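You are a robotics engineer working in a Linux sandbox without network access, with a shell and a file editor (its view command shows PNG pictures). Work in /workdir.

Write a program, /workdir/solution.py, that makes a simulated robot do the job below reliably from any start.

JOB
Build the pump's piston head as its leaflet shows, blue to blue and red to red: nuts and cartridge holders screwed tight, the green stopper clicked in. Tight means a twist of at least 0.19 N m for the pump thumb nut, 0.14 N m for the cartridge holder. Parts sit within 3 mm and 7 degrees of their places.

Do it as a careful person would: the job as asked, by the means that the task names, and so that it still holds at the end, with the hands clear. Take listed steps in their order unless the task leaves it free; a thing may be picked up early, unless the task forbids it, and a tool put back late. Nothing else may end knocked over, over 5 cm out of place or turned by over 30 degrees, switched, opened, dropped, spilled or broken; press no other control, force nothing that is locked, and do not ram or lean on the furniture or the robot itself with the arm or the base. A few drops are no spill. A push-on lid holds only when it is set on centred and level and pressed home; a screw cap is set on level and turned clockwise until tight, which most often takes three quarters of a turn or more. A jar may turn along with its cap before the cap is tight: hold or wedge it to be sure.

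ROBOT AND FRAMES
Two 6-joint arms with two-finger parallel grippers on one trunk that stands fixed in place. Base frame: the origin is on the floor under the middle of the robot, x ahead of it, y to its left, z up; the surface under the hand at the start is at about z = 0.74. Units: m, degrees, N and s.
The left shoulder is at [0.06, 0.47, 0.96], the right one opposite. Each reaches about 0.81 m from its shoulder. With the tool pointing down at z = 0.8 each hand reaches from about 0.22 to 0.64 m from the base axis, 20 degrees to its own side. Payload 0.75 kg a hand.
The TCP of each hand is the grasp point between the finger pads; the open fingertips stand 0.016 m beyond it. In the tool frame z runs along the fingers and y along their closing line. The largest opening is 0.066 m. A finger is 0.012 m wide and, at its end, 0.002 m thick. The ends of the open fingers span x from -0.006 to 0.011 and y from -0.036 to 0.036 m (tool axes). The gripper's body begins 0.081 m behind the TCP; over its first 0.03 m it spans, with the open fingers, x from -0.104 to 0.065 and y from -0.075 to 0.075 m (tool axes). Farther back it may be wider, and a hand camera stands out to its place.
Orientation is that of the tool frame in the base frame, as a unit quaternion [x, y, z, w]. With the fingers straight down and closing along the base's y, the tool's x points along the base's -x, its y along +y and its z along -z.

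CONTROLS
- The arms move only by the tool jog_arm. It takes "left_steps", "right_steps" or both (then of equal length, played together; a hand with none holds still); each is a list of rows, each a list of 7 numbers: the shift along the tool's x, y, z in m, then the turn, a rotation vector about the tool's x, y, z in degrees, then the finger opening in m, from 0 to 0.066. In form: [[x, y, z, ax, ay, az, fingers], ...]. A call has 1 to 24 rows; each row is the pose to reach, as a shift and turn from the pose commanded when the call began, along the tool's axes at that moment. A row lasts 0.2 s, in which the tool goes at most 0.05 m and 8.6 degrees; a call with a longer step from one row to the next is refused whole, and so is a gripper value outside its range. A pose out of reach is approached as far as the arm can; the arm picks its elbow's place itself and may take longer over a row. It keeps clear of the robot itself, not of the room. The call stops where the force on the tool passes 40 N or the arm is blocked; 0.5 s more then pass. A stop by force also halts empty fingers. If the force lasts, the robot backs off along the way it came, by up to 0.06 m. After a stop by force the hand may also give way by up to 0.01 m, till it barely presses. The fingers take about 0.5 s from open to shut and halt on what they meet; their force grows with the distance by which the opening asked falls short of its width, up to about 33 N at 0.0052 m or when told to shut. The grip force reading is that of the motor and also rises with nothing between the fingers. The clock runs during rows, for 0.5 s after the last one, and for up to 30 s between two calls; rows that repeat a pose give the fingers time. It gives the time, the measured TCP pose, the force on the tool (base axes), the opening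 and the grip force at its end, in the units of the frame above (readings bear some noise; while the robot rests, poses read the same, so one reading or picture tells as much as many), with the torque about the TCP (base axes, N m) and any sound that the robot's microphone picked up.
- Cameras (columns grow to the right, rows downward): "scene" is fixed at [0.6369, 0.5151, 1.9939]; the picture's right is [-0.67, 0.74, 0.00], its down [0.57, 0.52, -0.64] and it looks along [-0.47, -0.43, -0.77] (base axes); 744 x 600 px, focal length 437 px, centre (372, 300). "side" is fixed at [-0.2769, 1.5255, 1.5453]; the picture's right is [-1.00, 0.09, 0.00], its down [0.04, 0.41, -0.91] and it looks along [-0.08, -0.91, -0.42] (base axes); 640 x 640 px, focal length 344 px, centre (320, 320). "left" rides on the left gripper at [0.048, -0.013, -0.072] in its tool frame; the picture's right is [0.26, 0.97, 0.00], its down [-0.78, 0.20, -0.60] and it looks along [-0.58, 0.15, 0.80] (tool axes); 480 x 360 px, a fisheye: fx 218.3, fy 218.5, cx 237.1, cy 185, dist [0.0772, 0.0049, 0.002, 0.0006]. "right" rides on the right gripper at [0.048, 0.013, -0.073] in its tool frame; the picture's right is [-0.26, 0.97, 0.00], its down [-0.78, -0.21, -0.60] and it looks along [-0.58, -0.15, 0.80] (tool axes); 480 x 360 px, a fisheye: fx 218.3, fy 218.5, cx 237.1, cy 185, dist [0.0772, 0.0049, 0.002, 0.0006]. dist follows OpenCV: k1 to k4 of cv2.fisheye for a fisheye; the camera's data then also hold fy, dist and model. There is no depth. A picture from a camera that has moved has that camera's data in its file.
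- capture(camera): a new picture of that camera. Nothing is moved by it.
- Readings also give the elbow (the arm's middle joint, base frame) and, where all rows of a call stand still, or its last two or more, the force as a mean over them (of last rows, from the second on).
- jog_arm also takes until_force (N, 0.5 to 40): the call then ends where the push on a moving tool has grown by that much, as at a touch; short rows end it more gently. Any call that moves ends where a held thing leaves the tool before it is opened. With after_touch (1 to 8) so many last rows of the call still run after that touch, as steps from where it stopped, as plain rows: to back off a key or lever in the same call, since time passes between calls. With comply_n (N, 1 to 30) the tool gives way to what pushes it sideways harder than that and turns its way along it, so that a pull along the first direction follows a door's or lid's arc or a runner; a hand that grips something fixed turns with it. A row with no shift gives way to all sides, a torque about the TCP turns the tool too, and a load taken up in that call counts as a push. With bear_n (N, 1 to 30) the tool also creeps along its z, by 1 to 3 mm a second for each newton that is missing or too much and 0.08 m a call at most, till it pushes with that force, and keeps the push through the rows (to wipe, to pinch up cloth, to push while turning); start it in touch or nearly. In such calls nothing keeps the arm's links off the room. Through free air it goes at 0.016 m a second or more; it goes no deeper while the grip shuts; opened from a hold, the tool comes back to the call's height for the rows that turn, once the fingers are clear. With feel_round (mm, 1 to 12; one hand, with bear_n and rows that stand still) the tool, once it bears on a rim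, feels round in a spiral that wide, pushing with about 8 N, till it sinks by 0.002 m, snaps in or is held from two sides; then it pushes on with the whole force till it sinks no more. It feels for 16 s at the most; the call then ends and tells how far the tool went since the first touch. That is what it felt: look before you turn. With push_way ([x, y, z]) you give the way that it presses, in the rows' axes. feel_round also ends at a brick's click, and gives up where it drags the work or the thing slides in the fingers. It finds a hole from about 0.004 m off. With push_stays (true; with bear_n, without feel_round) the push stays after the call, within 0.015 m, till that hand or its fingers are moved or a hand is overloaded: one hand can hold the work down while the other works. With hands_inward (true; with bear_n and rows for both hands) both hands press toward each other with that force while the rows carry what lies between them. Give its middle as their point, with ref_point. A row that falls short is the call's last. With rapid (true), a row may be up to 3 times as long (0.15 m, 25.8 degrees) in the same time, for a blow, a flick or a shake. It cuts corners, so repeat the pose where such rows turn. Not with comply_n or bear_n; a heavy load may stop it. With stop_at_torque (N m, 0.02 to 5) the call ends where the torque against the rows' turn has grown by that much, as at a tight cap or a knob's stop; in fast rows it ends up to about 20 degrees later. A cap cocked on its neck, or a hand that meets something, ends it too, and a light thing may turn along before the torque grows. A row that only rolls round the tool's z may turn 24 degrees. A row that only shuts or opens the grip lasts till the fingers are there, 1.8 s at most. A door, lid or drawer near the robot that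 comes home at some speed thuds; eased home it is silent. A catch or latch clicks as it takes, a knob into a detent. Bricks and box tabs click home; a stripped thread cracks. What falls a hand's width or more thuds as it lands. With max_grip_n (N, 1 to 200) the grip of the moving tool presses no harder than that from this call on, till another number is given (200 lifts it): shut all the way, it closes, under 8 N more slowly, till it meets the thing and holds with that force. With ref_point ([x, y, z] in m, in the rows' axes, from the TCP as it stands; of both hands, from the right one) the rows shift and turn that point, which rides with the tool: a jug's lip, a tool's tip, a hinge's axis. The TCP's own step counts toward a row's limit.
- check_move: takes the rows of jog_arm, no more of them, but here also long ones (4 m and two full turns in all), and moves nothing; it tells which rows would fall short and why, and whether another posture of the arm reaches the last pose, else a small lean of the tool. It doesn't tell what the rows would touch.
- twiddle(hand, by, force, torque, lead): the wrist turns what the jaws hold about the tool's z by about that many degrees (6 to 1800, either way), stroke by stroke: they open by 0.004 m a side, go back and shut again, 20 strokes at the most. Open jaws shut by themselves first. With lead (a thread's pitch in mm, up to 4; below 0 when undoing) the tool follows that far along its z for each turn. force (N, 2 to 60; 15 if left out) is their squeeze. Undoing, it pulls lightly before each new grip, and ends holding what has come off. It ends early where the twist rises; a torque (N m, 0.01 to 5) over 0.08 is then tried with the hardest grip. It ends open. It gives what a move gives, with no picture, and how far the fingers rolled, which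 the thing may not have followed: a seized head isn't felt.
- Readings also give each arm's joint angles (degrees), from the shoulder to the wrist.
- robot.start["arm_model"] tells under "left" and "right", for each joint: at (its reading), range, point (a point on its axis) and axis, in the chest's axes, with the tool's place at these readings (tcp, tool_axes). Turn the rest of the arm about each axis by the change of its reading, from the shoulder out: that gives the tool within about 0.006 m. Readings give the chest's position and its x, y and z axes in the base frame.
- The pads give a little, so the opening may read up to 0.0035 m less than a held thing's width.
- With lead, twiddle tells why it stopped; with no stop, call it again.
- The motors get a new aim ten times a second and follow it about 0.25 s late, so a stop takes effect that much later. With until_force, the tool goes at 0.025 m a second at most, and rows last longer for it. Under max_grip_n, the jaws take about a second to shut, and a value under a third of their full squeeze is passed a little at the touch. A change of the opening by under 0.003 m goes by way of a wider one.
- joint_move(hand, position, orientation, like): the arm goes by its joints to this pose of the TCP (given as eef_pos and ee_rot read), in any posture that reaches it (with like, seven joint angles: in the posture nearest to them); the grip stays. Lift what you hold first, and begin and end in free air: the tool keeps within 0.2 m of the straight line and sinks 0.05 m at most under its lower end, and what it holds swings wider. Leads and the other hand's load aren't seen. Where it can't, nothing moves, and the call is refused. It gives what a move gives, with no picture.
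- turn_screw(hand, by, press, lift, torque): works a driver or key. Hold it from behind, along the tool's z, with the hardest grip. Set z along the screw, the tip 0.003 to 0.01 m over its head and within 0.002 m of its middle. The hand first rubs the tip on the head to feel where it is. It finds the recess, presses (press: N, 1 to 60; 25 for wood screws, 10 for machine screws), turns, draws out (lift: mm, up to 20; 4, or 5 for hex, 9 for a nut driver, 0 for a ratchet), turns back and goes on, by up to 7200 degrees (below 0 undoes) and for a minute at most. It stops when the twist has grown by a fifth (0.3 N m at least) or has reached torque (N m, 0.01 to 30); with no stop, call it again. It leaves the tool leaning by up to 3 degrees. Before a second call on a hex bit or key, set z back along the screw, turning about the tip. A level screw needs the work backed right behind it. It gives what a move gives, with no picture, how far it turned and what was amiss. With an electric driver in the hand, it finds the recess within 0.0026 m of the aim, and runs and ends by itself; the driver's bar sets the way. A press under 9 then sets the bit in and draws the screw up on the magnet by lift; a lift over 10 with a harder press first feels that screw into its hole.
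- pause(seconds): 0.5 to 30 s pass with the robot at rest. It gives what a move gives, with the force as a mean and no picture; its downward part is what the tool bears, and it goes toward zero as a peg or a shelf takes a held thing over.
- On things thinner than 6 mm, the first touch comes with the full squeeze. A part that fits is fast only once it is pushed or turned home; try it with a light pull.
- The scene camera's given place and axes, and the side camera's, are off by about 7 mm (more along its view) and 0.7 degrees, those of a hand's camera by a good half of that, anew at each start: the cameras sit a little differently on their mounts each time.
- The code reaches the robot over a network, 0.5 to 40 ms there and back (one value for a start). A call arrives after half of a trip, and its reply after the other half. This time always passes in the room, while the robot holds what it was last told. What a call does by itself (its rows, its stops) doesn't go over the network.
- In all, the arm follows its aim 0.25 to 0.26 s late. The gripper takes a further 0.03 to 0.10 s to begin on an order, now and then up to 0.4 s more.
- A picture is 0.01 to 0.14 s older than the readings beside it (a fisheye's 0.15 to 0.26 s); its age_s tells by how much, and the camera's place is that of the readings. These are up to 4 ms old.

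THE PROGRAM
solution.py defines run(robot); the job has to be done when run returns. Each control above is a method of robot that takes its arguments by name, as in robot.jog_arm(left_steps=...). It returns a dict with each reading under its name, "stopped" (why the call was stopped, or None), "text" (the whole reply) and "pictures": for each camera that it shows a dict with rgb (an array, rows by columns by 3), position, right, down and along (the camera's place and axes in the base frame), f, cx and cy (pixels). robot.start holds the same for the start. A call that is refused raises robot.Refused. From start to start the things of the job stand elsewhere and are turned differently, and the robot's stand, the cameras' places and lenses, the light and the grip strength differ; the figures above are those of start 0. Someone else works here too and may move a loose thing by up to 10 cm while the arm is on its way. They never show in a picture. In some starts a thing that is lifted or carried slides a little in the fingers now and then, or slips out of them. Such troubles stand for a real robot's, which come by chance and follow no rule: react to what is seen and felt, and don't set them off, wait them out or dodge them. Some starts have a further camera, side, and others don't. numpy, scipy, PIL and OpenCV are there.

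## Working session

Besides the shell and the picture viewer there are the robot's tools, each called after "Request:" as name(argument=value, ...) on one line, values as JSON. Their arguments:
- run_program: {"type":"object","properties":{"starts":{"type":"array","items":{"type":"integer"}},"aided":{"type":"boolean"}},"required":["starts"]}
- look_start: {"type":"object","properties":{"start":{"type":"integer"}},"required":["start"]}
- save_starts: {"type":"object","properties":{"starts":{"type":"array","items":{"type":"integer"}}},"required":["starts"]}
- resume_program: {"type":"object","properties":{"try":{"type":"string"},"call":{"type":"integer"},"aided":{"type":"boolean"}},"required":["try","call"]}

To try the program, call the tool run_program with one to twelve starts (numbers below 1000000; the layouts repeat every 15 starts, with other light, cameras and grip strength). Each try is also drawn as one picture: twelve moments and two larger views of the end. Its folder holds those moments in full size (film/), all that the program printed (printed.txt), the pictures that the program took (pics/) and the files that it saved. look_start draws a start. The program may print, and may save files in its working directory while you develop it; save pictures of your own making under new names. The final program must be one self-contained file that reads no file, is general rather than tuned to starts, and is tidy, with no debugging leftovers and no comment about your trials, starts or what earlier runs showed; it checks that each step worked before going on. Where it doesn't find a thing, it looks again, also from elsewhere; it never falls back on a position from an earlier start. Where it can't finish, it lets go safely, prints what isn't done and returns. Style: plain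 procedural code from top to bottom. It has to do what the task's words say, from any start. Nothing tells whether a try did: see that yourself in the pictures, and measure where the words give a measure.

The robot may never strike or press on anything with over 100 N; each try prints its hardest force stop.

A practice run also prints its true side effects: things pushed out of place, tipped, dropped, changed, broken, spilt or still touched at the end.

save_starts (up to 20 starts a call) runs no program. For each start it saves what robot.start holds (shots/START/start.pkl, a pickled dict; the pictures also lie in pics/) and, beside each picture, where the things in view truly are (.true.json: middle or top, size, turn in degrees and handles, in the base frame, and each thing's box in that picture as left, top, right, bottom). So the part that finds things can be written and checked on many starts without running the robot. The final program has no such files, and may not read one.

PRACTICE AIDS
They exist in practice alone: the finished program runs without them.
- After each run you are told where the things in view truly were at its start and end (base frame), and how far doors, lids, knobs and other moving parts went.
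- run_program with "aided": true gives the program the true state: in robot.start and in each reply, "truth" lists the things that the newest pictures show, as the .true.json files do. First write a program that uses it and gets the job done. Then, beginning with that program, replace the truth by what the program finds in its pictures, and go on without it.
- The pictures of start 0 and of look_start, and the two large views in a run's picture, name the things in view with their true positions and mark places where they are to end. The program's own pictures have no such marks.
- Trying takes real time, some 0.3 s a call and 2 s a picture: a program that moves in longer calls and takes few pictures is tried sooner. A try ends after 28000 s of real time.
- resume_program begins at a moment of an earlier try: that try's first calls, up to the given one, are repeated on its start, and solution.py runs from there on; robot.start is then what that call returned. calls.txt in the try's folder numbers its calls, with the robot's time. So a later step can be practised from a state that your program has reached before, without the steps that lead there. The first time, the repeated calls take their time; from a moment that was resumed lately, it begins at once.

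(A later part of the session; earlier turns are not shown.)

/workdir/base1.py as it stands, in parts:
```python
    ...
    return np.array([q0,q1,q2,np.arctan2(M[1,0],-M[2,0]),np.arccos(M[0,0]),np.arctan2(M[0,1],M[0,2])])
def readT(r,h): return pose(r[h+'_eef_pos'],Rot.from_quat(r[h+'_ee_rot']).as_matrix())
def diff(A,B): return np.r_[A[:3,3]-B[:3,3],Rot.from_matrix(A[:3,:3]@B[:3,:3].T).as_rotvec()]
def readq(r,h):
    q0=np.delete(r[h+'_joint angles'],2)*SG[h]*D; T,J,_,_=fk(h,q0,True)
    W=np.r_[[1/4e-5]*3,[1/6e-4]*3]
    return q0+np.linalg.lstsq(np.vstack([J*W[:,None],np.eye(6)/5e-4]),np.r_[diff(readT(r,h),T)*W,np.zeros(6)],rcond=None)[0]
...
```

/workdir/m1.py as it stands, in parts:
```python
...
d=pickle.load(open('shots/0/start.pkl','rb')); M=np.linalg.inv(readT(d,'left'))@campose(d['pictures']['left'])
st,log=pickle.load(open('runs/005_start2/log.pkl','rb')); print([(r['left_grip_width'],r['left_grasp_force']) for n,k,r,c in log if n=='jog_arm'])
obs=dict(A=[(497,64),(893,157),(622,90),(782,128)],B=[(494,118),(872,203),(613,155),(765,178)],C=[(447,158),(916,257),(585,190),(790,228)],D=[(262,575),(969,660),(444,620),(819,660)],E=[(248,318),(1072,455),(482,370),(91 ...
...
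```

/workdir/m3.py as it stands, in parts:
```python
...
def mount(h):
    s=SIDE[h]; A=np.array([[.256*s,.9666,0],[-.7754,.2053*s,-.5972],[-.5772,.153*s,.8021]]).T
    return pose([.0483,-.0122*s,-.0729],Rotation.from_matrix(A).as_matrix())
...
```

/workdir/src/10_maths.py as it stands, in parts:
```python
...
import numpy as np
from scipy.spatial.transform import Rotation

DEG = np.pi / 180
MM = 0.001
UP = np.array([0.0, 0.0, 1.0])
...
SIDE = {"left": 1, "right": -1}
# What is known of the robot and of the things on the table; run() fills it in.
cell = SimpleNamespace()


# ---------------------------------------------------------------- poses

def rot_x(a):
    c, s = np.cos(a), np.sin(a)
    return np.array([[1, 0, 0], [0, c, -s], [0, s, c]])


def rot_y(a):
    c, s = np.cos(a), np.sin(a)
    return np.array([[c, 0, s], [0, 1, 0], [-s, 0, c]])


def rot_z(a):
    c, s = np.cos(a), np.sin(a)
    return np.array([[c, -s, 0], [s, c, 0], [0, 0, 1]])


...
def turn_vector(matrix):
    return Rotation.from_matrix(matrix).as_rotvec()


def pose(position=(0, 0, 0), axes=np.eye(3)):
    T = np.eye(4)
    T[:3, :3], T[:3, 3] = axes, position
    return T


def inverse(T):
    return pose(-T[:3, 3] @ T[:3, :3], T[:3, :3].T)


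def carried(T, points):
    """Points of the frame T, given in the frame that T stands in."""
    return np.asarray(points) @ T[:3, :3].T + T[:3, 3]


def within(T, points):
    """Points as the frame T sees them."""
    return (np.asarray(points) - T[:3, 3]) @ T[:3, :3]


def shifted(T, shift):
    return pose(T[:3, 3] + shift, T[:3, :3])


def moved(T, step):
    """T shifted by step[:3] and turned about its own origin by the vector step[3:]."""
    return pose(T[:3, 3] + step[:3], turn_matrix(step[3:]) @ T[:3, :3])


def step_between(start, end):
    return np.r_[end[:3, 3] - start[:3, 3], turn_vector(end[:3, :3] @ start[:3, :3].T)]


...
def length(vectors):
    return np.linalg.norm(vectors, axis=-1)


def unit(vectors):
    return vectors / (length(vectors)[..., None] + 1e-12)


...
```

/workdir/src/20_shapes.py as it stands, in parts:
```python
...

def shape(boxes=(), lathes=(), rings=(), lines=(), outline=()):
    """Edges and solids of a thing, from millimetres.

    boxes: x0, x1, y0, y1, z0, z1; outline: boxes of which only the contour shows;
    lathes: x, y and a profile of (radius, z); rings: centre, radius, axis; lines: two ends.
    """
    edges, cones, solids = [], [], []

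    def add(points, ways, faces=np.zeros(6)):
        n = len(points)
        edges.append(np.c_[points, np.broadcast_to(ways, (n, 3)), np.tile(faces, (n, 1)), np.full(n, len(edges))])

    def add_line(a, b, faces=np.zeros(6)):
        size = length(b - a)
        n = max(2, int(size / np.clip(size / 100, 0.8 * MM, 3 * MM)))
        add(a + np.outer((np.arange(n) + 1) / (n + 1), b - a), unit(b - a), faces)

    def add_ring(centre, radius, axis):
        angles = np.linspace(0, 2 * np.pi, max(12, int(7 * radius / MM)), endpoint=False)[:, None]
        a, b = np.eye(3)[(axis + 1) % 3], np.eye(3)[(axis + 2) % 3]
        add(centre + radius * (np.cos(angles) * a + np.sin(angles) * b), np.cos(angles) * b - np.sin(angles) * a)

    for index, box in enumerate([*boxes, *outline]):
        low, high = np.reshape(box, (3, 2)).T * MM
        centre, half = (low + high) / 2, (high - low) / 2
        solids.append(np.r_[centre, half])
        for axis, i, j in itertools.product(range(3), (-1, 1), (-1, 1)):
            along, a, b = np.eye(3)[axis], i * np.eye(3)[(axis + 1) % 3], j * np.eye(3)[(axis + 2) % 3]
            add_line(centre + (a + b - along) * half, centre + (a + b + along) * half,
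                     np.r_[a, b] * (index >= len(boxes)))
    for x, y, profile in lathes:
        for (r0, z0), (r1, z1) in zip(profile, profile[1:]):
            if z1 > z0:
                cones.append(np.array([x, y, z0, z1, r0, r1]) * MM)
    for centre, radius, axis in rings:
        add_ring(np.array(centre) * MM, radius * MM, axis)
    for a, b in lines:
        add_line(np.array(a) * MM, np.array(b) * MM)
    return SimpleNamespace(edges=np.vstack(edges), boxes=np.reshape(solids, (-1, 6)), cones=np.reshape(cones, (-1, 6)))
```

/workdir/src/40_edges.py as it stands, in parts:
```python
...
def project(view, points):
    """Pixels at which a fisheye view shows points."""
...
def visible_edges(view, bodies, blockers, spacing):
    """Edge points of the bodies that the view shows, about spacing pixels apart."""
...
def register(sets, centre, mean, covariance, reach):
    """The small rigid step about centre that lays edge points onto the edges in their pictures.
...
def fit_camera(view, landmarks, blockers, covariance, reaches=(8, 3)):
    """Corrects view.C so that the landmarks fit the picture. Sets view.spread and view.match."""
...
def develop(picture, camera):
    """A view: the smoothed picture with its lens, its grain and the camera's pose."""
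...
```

View /workdir/v/a.png

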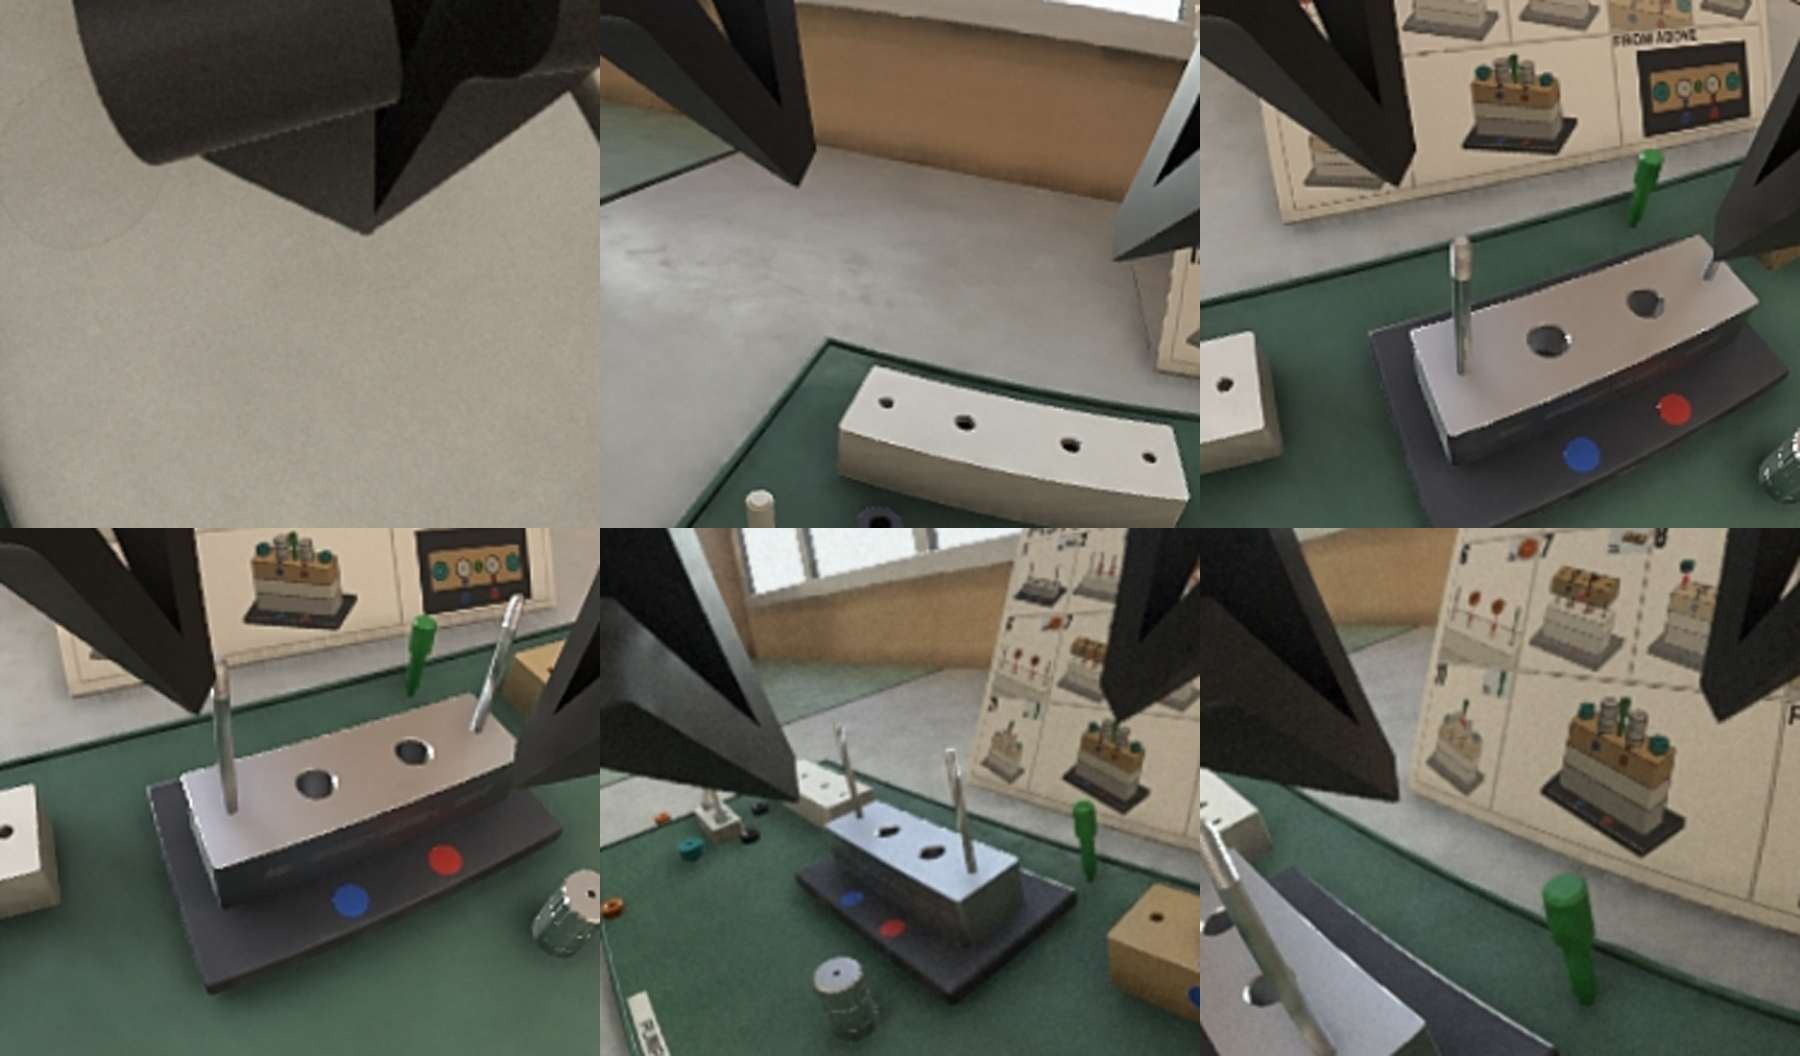

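```bash
cd /workdir && python3 - <<'E'
s=open('src/20_shapes.py').read()
s=s.replace('''def shape(boxes=(), lathes=(), rings=(), lines=(), outline=()):
    """Edges and solids of a thing, from millimetres.

    boxes: x0, x1, y0, y1, z0, z1; outline: boxes of which only the contour shows;
    lathes: x, y and a profile of (radius, z); rings: centre, radius, axis; lines: two ends.
    """
    edges, cones, solids = [], [], []
''','''def shape(boxes=(), lathes=(), rings=(), lines=(), outline=(), filling=()):
    """Edges and solids of a thing, from millimetres.

    boxes: x0, x1, y0, y1, z0, z1; outline: hollow boxes of which only the contour shows; filling: boxes
    without edges; lathes: x, y and a profile of (radius, z); rings: centre, radius, axis; lines: two ends.
    """
    edges, cones = [], []
''')
s=s.replace('''    for index, box in enumerate([*boxes, *outline]):
        low, high = np.reshape(box, (3, 2)).T * MM
        centre, half = (low + high) / 2, (high - low) / 2
        solids.append(np.r_[centre, half])
''','''    def centred(box):
        low, high = np.reshape(box, (3, 2)).T * MM
        return (low + high) / 2, (high - low) / 2

    for index, (centre, half) in enumerate(map(centred, [*boxes, *outline])):
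''')
s=s.replace('''    return SimpleNamespace(edges=np.vstack(edges), boxes=np.reshape(solids, (-1, 6)), cones=np.reshape(cones, (-1, 6)))
''','''    solids = [centred(box) for box in [*boxes, *filling]]
    return SimpleNamespace(edges=np.vstack([np.zeros((0, 13)), *edges]), boxes=np.reshape(solids, (-1, 6)),
                           cones=np.reshape(cones, (-1, 6)))


def turned(profile, rings):
    """The shape of a round part from its profile and its visible rings, both as (radius, z)."""
    return shape(lathes=[(0, 0, profile)], rings=[((0, 0, z), radius, 2) for radius, z in rings])


def collar(radius, height, hole):
    return turned([(radius, 0), (radius, height)], [(radius, 0), (radius, height), (hole, height)])


def mirrored(*rings):
    return [((x, side * y, z), radius, axis) for (x, y, z), radius, axis in rings for side in (-1, 1)]
''')
open('src/20_shapes.py','w').write(s)
E
cat > src/22_kit.py <<'E'

# ---------------------------------------------------------------- the kit

# The tray's frame stands on its floor under the middle of the drive block; y points to the blue side.
TRAY_FLOOR, TABLE_TOP = 0.746, 0.740
TRAY_LOW, TRAY_HIGH = np.array([-210, -349.5]) * MM, np.array([108.7, 349.5]) * MM
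TRAY = shape(
    boxes=[(-25.1, 25.1, -78, 78, 12, 49.4), (-80.6, -49.3, 234.4, 315.6, 0, 17.5),
           (-78.5, -51.3, -243.3, -166.3, 0, 11.2), (-75.2, -54.4, -300.1, -279.4, 0, 9.1)],
    outline=[(-51.3, 51.3, -91.8, 91.8, 0, 15), (-210, 108.7, -349.5, 349.5, -6, 2.4)],
    filling=[(-52, 52, -92, 92, 0, 13), (-210, 108.7, -349.5, 349.5, -6, 0), (-210, -205, -349.5, 349.5, -6, 2.4),
             (104, 108.7, -349.5, 349.5, -6, 2.4), (-210, 108.7, -349.5, -345, -6, 2.4),
             (-210, 108.7, 345, 349.5, -6, 2.4)],
    lathes=[(0, y, [(2.85, 49.4), (2.85, 124), (1, 127)]) for y in (-63, 63)],
    rings=mirrored(((0, 25, 49.4), 7.9, 2), ((-41.1, 25, 15), 7.8, 2))
    + [((-64.9, -229.8, 11.2), 6.2, 2), ((-64.9, -179.8, 11.2), 6.2, 2), ((-64.8, -289.7, 9.1), 3.1, 2)],
    lines=[((-189, -60, 0.3), (-189, 60, 0.3))] + [((-206, y, 0.3), (-189, y, 0.3)) for y in (-60, 60)])
TABLE = shape(filling=[(-2000, 2000, -2000, 2000, -200, -6)])

PISTON = turned([(7.85, 0), (7.85, 25.5), (3.95, 25.5), (3.95, 66), (2.5, 68)], [(7.85, 0), (7.85, 25.5), (3.2, 67.5)])
CARTRIDGE = turned([(6, 0), (6, 28), (4.5, 28), (4.5, 32)], [(6, 0), (6, 28), (4.5, 32)])
STOPPER = turned([(2.9, 0), (2.9, 6), (5, 6), (5, 38), (7.5, 38), (7.5, 60)], [(2.9, 0), (7.5, 38), (7.5, 60)])
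HOUSING = shape(boxes=[(-25.1, 25.1, -78, 78, 0, 29.7)],
                rings=mirrored(((0, 25, 29.7), 4.1, 2), ((0, 63, 29.7), 3.1, 2)))
HEAD = shape(boxes=[(-25.1, 25.1, -78, 78, 0, 33.5)], lathes=[(0, y, [(8, 33.5), (8, 41.5)]) for y in (-25, 25)],
             rings=[((0, 0, 33.5), 2.9, 2)] + mirrored(((0, 63, 33.5), 2.9, 2), ((0, 25, 41.2), 5.8, 2),
                                                      ((-18.5, 25, 33.5), 3.9, 2), ((-25.1, 25, 17.6), 6.3, 0)))


def kind(form, width, height, grips, seats, seat_z, entry_z, long=0):
    """A kind of part, from millimetres.

    grips: (height, width) where the fingertips may hold it; seats: y of its places on the tray;
    seat_z: height of its foot when it is home; entry_z: the same where it first meets its guide.
    """
    return SimpleNamespace(shape=form, radius=width / 2 * MM, height=height * MM, grips=np.array(grips) * MM,
                           seats=np.array(seats) * MM, seat_z=seat_z * MM, entry_z=entry_z * MM, long=long * MM)


# In the leaflet's order.
KINDS = {
    "piston": kind(PISTON, 16, 68, [(50, 8)], (25, -25), 20, 49.4),
    "guide bush": kind(collar(12, 12, 4.2), 24, 12, [(6, 24)], (25, -25), 49.4, 90),
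    "wash seal": kind(collar(10, 9, 4.2), 20, 9, [(4.5, 20)], (25, -25), 61.4, 90),
    "wash housing": kind(HOUSING, 50, 30, [(15, 50)], (0,), 49.4, 127, long=156),
    "piston seal": kind(collar(10, 9, 4.2), 20, 9, [(4.5, 20)], (25, -25), 79.4, 90),
    "pump head": kind(HEAD, 50, 42, [(18, 50)], (0,), 79.4, 127, long=156),
    "thumb nut": kind(collar(12.7, 17, 3), 26, 17, [(8, 26)], (63, -63), 113.4, 127),
    "inlet cartridge": kind(CARTRIDGE, 12, 32, [(21, 12)], (25,), 113, 121.4),
    "outlet cartridge": kind(CARTRIDGE, 12, 32, [(21, 12)], (-25,), 113, 121.4),
    "cartridge holder": kind(collar(12.7, 38, 2), 26, 38, [(24, 26)], (25, -25), 113.4, 146),
    "stopper": kind(STOPPER, 15, 60, [(48, 15)], (0,), 107, 113.4),
}
E
cat > src/30_arms.py <<'E'

# ---------------------------------------------------------------- the arms

UPPER_ARM, FOREARM, HAND = np.array([0.05955, 0, 0.3]), 0.3, 0.1997
JOINT_SIGNS = {"left": np.array([-1, 1, 1, -1, 1, -1]), "right": np.ones(6)}
JOINT_LOW = np.array([-85, -45, 35, -110, 14, -168]) * DEG
JOINT_HIGH = np.array([85, 68, 150, 110, 122, 168]) * DEG
# Per joint, how far it moves the fingertips for each radian, roughly.
LEVERS = np.array([0.6, 0.6, 0.4, 0.2, 0.2, 0.06])
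WIDEST = 0.066


def chain(arm, q):
    """The tool's pose at these joint angles, with the joints' axes and origins."""
    waist = rot_z(q[0])
    elbow = arm.shoulder + waist @ rot_y(q[1]) @ UPPER_ARM
    forearm = waist @ rot_y(q[1] + q[2] - np.pi / 2) @ rot_x(q[3])
    wrist = elbow + FOREARM * forearm[:, 0]
    hand = forearm @ rot_y(q[4])
    axes = np.array([UP, waist[:, 1], waist[:, 1], forearm[:, 0], forearm[:, 1], hand[:, 0]])
    origins = np.array([arm.shoulder, arm.shoulder, elbow, wrist, wrist, wrist])
    return pose(wrist + HAND * hand[:, 0], hand @ rot_x(q[5]) @ rot_y(np.pi / 2)), axes, origins


def jacobian(arm, q):
    T, axes, origins = chain(arm, q)
    return np.vstack([np.cross(axes, T[:3, 3] - origins).T, axes.T])


def posture(arm, T):
    """Joint angles, elbow up, for one tool pose or an array of them."""
    wrist = T[..., :3, 3] - HAND * T[..., :3, 2] - arm.shoulder
    upper, kink = length(UPPER_ARM), np.arctan2(UPPER_ARM[0], UPPER_ARM[2])
    bend = np.arccos(np.clip((length(wrist) ** 2 - upper ** 2 - FOREARM ** 2) / (2 * upper * FOREARM), -1, 1))
    waist = np.arctan2(wrist[..., 1], wrist[..., 0])
    shoulder = (np.arctan2(length(wrist[..., :2]), wrist[..., 2]) - kink
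                - np.arctan2(FOREARM * np.sin(bend), upper + FOREARM * np.cos(bend)))
    angles = np.stack([waist, shoulder + bend + kink - np.pi / 2], -1)
    forearm = Rotation.from_euler("ZY", angles.reshape(-1, 2)).as_matrix().reshape(T[..., :3, :3].shape)
    rest = np.swapaxes(forearm, -1, -2) @ T[..., :3, :3] @ rot_y(-np.pi / 2)
    return np.stack([waist, shoulder, bend + kink, np.arctan2(rest[..., 1, 0], -rest[..., 2, 0]),
                     np.arccos(np.clip(rest[..., 0, 0], -1, 1)), np.arctan2(rest[..., 0, 1], rest[..., 0, 2])], -1)


def leeway(q):
    """How far a posture stays from the nearest joint limit; negative where it is out of reach."""
    return np.minimum(q - JOINT_LOW, JOINT_HIGH - q).min(-1)


def take_readings(reply):
    """Stores a reply's readings. The joint angles are refined by the tool's pose, which reads finer."""
    cell.reply = reply
    for hand, arm in cell.arms.items():
        q = np.delete(reply[hand + "_joint angles"], 2) * JOINT_SIGNS[hand] * DEG
        read = pose(reply[hand + "_eef_pos"], Rotation.from_quat(reply[hand + "_ee_rot"]).as_matrix())
        slope = jacobian(arm, q)
        weighted = slope.T @ np.linalg.inv(spread(0.05, 0.1))
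        arm.q = q + np.linalg.solve(weighted @ slope + np.eye(6) / (0.03 * DEG) ** 2,
                                    weighted @ step_between(chain(arm, q)[0], read))
        arm.opening = reply[hand + "_grip_width"]


def error_terms(arm, q):
    """The ways in which the true tool pose departs from the read one, each scaled by its likely size."""
    T, slope = chain(arm, q)[0], jacobian(arm, q)
    return np.hstack([np.sqrt(spread(2.5, 0.4)), np.kron(np.eye(2), T[:3, :3]) @ np.sqrt(spread(1.2, 1.0)),
                      np.sqrt(spread(0, 1.8)) @ slope, 0.15 * DEG * slope])


def pose_error(arm, q):
    """The step from the read to the true tool pose and its covariance, as the camera's fixes tell."""
    fixes = sorted(arm.fixes, key=lambda fix: length(fix.q - q))[:25]
    postures = np.array([q] + [fix.q for fix in fixes])
    terms = np.vstack([error_terms(arm, q)] + [fix.terms for fix in fixes])
    joint = terms @ terms.T + np.kron(np.exp(-length(postures[:, None] - postures) / (60 * DEG)), spread(1.0, 0.5))
    if not fixes:
        return np.zeros(6), joint
    gain = np.linalg.solve(joint[6:, 6:] + block_diag(*[fix.spread for fix in fixes]), joint[6:, :6]).T
    return gain @ np.concatenate([fix.error for fix in fixes]), joint[:6, :6] - gain @ joint[6:, :6]


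def tool_pose(arm):
    """Where the tool truly is."""
    return moved(chain(arm, arm.q)[0], pose_error(arm, arm.q)[0])


def motor_angles(arm, T):
    """The joint readings at which the tool truly stands at T."""
    return posture(arm, moved(T, -pose_error(arm, posture(arm, T))[0]))


def joint_lag(arm, q, way):
    """How far each joint rests from its aim after moving this way (-1 to 1), by sag and friction."""
    _, _, origins = chain(arm, q)
    reach = length(origins[2:4, :2] - arm.shoulder[:2]) * (np.sign(q[1] + 0.196), 1)
    load = reach @ (7.6, 12.5) + 0.2
    sag = np.array([0, 0.19 * load, 0.36, 0, 0.1, 0]) * DEG
    friction = np.array([0.19, 0.54 + 0.09 * load, 0.46, 0.22, 0.27, 0.25]) * DEG
    return sag - way * friction + (1 - way) / 2 * arm.lags[0] + (1 + way) / 2 * arm.lags[1]


def send(arm, aims, opening=None, **options):
    """Sends joint aims as rows, dividing the steps that are too long for one row."""
    poses, last = [], arm.aim
    for aim in aims:
        step = step_between(chain(arm, last)[0], chain(arm, aim)[0])
        count = 1 + int(max(length(step[:3]) / 0.047, length(step[3:]) / (8.2 * DEG)))
        poses += [last + (aim - last) * (i + 1) / count for i in range(count)]
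        last = aim
    if opening is not None:
        arm.asked = float(np.clip(opening, 0, WIDEST))
    for first in range(0, len(poses), 24):
        start = inverse(chain(arm, arm.aim)[0])
        steps = [start @ chain(arm, aim)[0] for aim in poses[first:first + 24]]
        rows = [[*T[:3, 3].tolist(), *(turn_vector(T[:3, :3]) / DEG).tolist(), arm.asked] for T in steps]
        arm.aim = poses[first:first + 24][-1]
        take_readings(cell.robot.jog_arm(**{arm.hand + "_steps": rows}, **options))
        if cell.reply["stopped"]:
            arm.way = np.zeros(6)
            arm.aim = arm.q - joint_lag(arm, arm.q, arm.way)
            raise Trouble(f"the {arm.hand} arm was stopped: {cell.reply['stopped']}")


def follow(arm, postures, free=True):
    """Leads the joints through these postures, aiming ahead of their friction. Free moves refine the lags."""
    aims, last, run = [], arm.q, np.zeros(6)
    for q in postures:
        change = (q - last) * LEVERS
        arm.way = np.clip(arm.way + change / (0.15 * MM), -1, 1)
        run = np.where(run * change < 0, 0, run) + change
        aims.append(q - joint_lag(arm, q, arm.way))
        last = q
    send(arm, aims + aims[-1:])
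    if free:
        miss = np.clip(arm.q - last, -0.4 * DEG, 0.4 * DEG) * (np.abs(run) > 0.3 * MM)
        arm.lags += 0.4 * miss * np.array([arm.way < 0, arm.way > 0])


def glide(arm, goal, pace=0.02, free=True):
    """Moves the tool straight to a true pose, by pace in each row and slower at the end."""
    start = chain(arm, arm.q)[0]
    step = step_between(start, chain(arm, motor_angles(arm, goal))[0])
    count = 2 + int(max(length(step[:3]) / pace, length(step[3:]) / (6 * DEG)))
    shares = 1 - (1 - np.arange(1, count + 1) / count) ** 1.4
    follow(arm, [posture(arm, moved(start, share * step)) for share in shares], free)


def trim(arm, point, goal, tolerance=0.4 * MM, tries=4):
    """Brings a point of the tool's frame over a place, with the wrist, whose joints stick least."""
    for _ in range(tries):
        T = tool_pose(arm)
        miss = (goal - carried(T, point))[:2]
        if length(miss) < tolerance:
            return
        _, axes, origins = chain(arm, arm.q)
        slope = np.cross(axes, carried(T, point) - origins)[3:, :2].T
        turn = np.linalg.solve(np.vstack([slope, axes[3:, 2]]), np.r_[miss, 0])
        q = arm.q + np.r_[0, 0, 0, np.clip(turn, -2 * DEG, 2 * DEG)]
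        active = np.abs(q - arm.q) * LEVERS > 0.15 * MM
        arm.way = np.where(active, np.sign(q - arm.q), arm.way)
        send(arm, [np.where(active, q - joint_lag(arm, q, arm.way), arm.aim)] * 2)
        arm.lags += 0.5 * np.clip(arm.q - q, -0.3 * DEG, 0.3 * DEG) * active * np.array([arm.way < 0, arm.way > 0])


def set_grip(arm, opening, force=200, rows=3):
    send(arm, [arm.aim] * rows, opening, max_grip_n=force)


def restate(arm, q):
    """Moves by the joints to a posture in free air, after which the robot's aim is known exactly."""
    aim = q - joint_lag(arm, q, np.zeros(6))
    T = chain(arm, aim)[0]
    take_readings(cell.robot.joint_move(hand=arm.hand, position=T[:3, 3].tolist(),
                                        orientation=Rotation.from_matrix(T[:3, :3]).as_quat().tolist()))
    arm.aim, arm.way = aim, np.zeros(6)
E
python3 - <<'E'
s=open('/workdir/src/10_maths.py').read()
s=s.replace("from scipy.spatial.transform","from scipy.linalg import block_diag\nfrom scipy.spatial.transform")
s=s.replace('''cell = SimpleNamespace()
''','''cell = SimpleNamespace()


class Trouble(Exception):
    """A step did not work out."""
''')
open('/workdir/src/10_maths.py','w').write(s)
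E
cat > src/45_looking.py <<'E'

# ---------------------------------------------------------------- looking

# One finger in the tool's frame, in millimetres, with y counted from its pad: sharp edges and two hulls.
FINGER_EDGES = np.array([[(6.65, 0.08, 15.76), (-1.41, 0, 15.58)], [(-1.41, 0, 15.58), (-22.96, 5.94, -44.49)],
                         [(7.98, 1.83, 16.96), (15.18, 16.98, -18.49)], [(2.11, 1.89, -2.36), (-15.93, 6.86, -52.57)],
                         [(2.11, 1.89, -2.36), (10.35, 6.14, -43.96)]])
FINGER_HULLS = [np.array([(7, 0, 16), (-2, 0, 16), (8.5, 2.5, 16), (-2, 2.5, 16), (18.5, 5.5, -38), (18.5, 26, -38),
                          (-25, 6, -48), (-25, 26, -40)]),
                np.array([(x, y, z) for y in (6, 26.5) for x, z in
                          ((18, -37), (25.5, -45), (27, -51), (24, -57), (19, -82), (-20, -82), (-26, -50))])]


def drawn_mount(hand):
    """The camera's pose in the tool's frame by the drawing."""
    side = SIDE[hand]
    axes = np.array([(0.256 * side, 0.9666, 0), (-0.7754, 0.2053 * side, -0.5972), (-0.5772, 0.153 * side, 0.8021)])
    return pose((0.0483, -0.0122 * side, -0.0729), Rotation.from_matrix(axes.T).as_matrix())


def fit_mount(arm, pictures):
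    """Finds how the camera sits on the hand from pictures of its wide open fingers."""
    lines = [(edge + (0, WIDEST / 2 / MM, 0)) * (1, side, 1) for edge in FINGER_EDGES for side in (-1, 1)]
    fingers = SimpleNamespace(T=np.eye(4), shape=shape(lines=lines))
    arm.mount = drawn_mount(arm.hand)
    views = [develop(picture, arm.mount) for picture in pictures]
    for reach in (28, 8, 3, 3):
        for view in views:
            view.C = arm.mount
        sets = [(view, *visible_edges(view, [fingers], [], 5)[:2]) for view in views]
        step = register(sets, arm.mount[:3, 3], step_between(drawn_mount(arm.hand), arm.mount), spread(3, 0.3), reach)[0]
        arm.mount = moved(arm.mount, -step)


def hand_view(arm, picture):
    """A view of a hand's picture with the fingers masked, placed where the arm is taken to be."""
    view = develop(picture, arm.mount)
    fingers = np.zeros(view.clear.shape, np.uint8)
    for hull, side in itertools.product(FINGER_HULLS, (-1, 1)):
        corners = (hull * MM + (0, arm.opening / 2, 0)) * (1, side, 1)
        points = np.vstack([(corners[:, None] * share + corners * (1 - share)).reshape(-1, 3) for share in (0.25, 0.5)])
        cv2.fillConvexPoly(fingers, cv2.convexHull(project(view, points).round().astype(np.int32)), 1)
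    view.clear *= 1 - cv2.dilate(fingers, np.ones((5, 5), np.uint8))
    error, doubt = pose_error(arm, arm.q)
    tool = moved(chain(arm, arm.q)[0], error)
    view.arm, view.q, view.C = arm, arm.q, tool @ arm.mount
    view.spread = spread_at(doubt + spread(0.35, 0.15), view.C[:3, 3] - tool[:3, 3])
    return view


def locate(view, reaches=None):
    """Fits a view to the tray and the parts fitted so far. A good fit becomes a fix for its arm."""
    arm, prior, doubt = view.arm, view.C, view.spread
    if reaches is None:
        reaches = (24, 8, 3) if doubt[3:, 3:].trace() > (1.5 * DEG) ** 2 else (8, 3)
    landmarks = [cell.tray] + [part for part in cell.parts if part.fitted and part.kind.long]
    fit_camera(view, landmarks, without(cell.parts, *landmarks), 2 * doubt, reaches)
    view.located = view.match > 0.45 and view.support > 25
    if not view.located:
        view.C, view.spread = prior, doubt
        return
    tool = view.C @ inverse(arm.mount)
    arm.fixes.append(SimpleNamespace(q=view.q, terms=error_terms(arm, view.q),
                                     error=step_between(chain(arm, view.q)[0], tool),
                                     spread=spread_at(view.spread, tool[:3, 3] - view.C[:3, 3]) + spread(0.15, 0.08)))


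def look(arm):
    """Takes a picture with a hand's camera and locates it."""
    view = hand_view(arm, cell.robot.capture(camera=arm.hand)["pictures"][arm.hand])
    if arm.load:
        arm.load.T = tool_pose(arm) @ arm.hold
    locate(view)
    return view
E
cat >> src/10_maths.py <<'E'


def spread_at(covariance, offset):
    """The covariance of a pose step, for a point that rides along at this offset."""
    lever = np.eye(6)
    lever[:3, 3:] = np.cross(np.eye(3), offset).T
    return lever @ covariance @ lever.T


def without(things, *unwanted):
    return [thing for thing in things if not any(thing is other for other in unwanted)]
E
cat > src/60_planning.py <<'E'

# ---------------------------------------------------------------- planning

# The middle of the fingertips' edge, where a part is pinched, in the tool's frame.
TIP = np.array([2.6, 0, 15]) * MM


def hand_balls(opening):
    """Balls (x, y, z, radius) that fill the gripper, in the tool's frame."""
    balls = [(55, 0, -82, 21), (-85, 0, -110, 30), (-50, 0, -108, 28)]
    balls += [(0, 0, z, 42) for z in (-135, -170, -205)]
    balls += [(x, y, -98, 19) for x in (-15, 15) for y in (-60, -40, -20, 0, 20, 40, 60)]
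    levels = (-82, -51, -38, 16)
    for z in (14.8, 12.5, 9.5, 6, 1.5, -4, -11, -19, -28, -38, -50, -62, -74):
        back, front = np.interp(z, levels, (-20, -26, -22, -2)), np.interp(z, levels, (19, 27, 19, 7.5))
        inner, outer = np.interp(z, levels, (6, 6, 5.5, 0)), np.interp(z, levels, (26.5, 26.5, 26, 2))
        half = (outer - inner) / 2
        balls += [(x, side * (opening / 2 / MM + inner + half), z, 1.1 * half)
                  for x in np.linspace(back + half, front - half, 4) for side in (-1, 1)]
    return np.array(balls) * MM


def part_balls(kind):
    """Balls that cover a part, in its own frame."""
    radius = min(kind.radius, 0.02)
    ends = max(kind.long / 2 - radius, 0)
    return np.array([(x, y, z, 1.2 * radius) for x in {radius - kind.radius, kind.radius - radius}
                     for y in np.unique(np.linspace(-ends, ends, 7))
                     for z in np.linspace(0, kind.height, 3 + int(kind.height / radius))[1:-1]])


def placed_balls(poses, balls):
    """Balls of a frame, for each of its poses."""
    centres = balls[:, :3] @ np.swapaxes(poses[..., :3, :3], -1, -2) + poses[..., None, :3, 3]
    return np.concatenate([centres, np.broadcast_to(balls[:, 3:], (*centres.shape[:-1], 1))], -1)


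def gaps(balls, bodies, far=0.03):
    """Each ball's distance from the nearest body, up to far."""
    flat = balls.reshape(-1, 4)
    gap = np.full(len(flat), far)
    for body in bodies:
        boxes, cones = body.shape.boxes, body.shape.cones
        radii = cones[:, 4:].max(1)
        centres = np.vstack([boxes[:, :3], np.c_[cones[:, :2], cones[:, 2:4].mean(1)]])
        halves = np.vstack([boxes[:, 3:], np.c_[radii, radii, (cones[:, 3] - cones[:, 2]) / 2]])
        local = within(body.T, flat[:, :3])
        near = np.flatnonzero(((local + flat[:, 3:] + far > (centres - halves).min(0))
                               & (local - flat[:, 3:] - far < (centres + halves).max(0))).all(1))
        for index, (centre, half) in enumerate(zip(centres, halves)):
            offset = np.abs(local[near] - centre)
            beyond = offset - half if index < len(boxes) else np.c_[length(offset[:, :2]), offset[:, 2]] - half[1:]
            distance = length(np.maximum(beyond, 0)) + np.minimum(beyond.max(1), 0)
            gap[near] = np.minimum(gap[near], distance - flat[near, 3])
    return gap.reshape(balls.shape[:-1])


def obstacles(*ignored):
    return [cell.table, cell.tray, cell.leaflet] + without(cell.parts, *ignored)


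def hand_axes(azimuth, lean):
    """Tool axes with the fingers pointing down, leaning towards azimuth and closing level."""
    return rot_z(azimuth) @ rot_y(np.pi - lean)


def joint_line(arm, start, end):
    """Postures from start to end, close enough for a row each."""
    poses = [chain(arm, start + share * (end - start))[0] for share in np.linspace(0, 1, 7)]
    steps = np.array([step_between(a, b) for a, b in zip(poses, poses[1:])])
    count = 1 + int(6 * max(length(steps[:, :3]).max() / 0.04, length(steps[:, 3:]).max() / (7.5 * DEG)))
    return [start + (end - start) * (i + 1) / count for i in range(count)]


def raised(arm, q, rise):
    """The posture with the tool higher by rise, drawn in where the arm would not reach."""
    T = shifted(chain(arm, q)[0], rise * UP)
    wrist = T[:3, 3] - HAND * T[:3, 2] - arm.shoulder
    excess = max(length(wrist[:2]) - np.sqrt(max(0.59 ** 2 - wrist[2] ** 2, 0.04)), 0)
    return np.clip(posture(arm, shifted(T, -excess * unit(wrist * (1, 1, 0)))), JOINT_LOW, JOINT_HIGH)


def route_gaps(arm, route):
    """The room round the hand and its load at and between the postures of a route."""
    balls = hand_balls(arm.opening)
    if arm.load:
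        balls = np.vstack([balls, placed_balls(arm.hold, part_balls(arm.load.kind))])
    fine = [a + share * (b - a) for a, b in zip(route, route[1:]) for share in (0, 1 / 3, 2 / 3)] + route[-1:]
    poses = np.array([chain(arm, q)[0] for q in fine])
    return gaps(placed_balls(poses, balls), obstacles(arm.load)).min(1)


def travel(arm, goal):
    """Takes the hand to a true pose by the lowest route that keeps clear of everything."""
    start, end = arm.q, motor_angles(arm, goal)
    levels = [chain(arm, q)[0][2, 3] for q in (start, end)]
    best, least = None, np.inf
    for top in (0, max(levels), *(max(levels) + np.array([0.03, 0.06, 0.1, 0.14, 0.19]))):
        corners = [start] + [raised(arm, q, top - z) for q, z in zip((start, end), levels) if top > z + 0.005] + [end]
        route = [start] + [q for a, b in zip(corners, corners[1:]) for q in joint_line(arm, a, b)]
        room = route_gaps(arm, route)
        steps = np.arange(len(room)) * 1.5 * MM
        wanted = np.minimum(np.minimum(room[0] + steps, room[-1] + steps[::-1]) - 3 * MM, 0.022)
        lack = (wanted - room).max()
        if lack < least - MM:
            best, least = route, lack
        if lack <= 0:
            break
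    follow(arm, best[1:-1] + [0.7 * best[-1] + 0.3 * best[-2], best[-1]])


def park(arm):
    """Takes a hand up and out to its own side."""
    side = SIDE[arm.hand]
    travel(arm, pose((0.36, 0.52 * side, 0.98), hand_axes(10 * DEG * side, 10 * DEG)))
E
```

```text
(no output)
```

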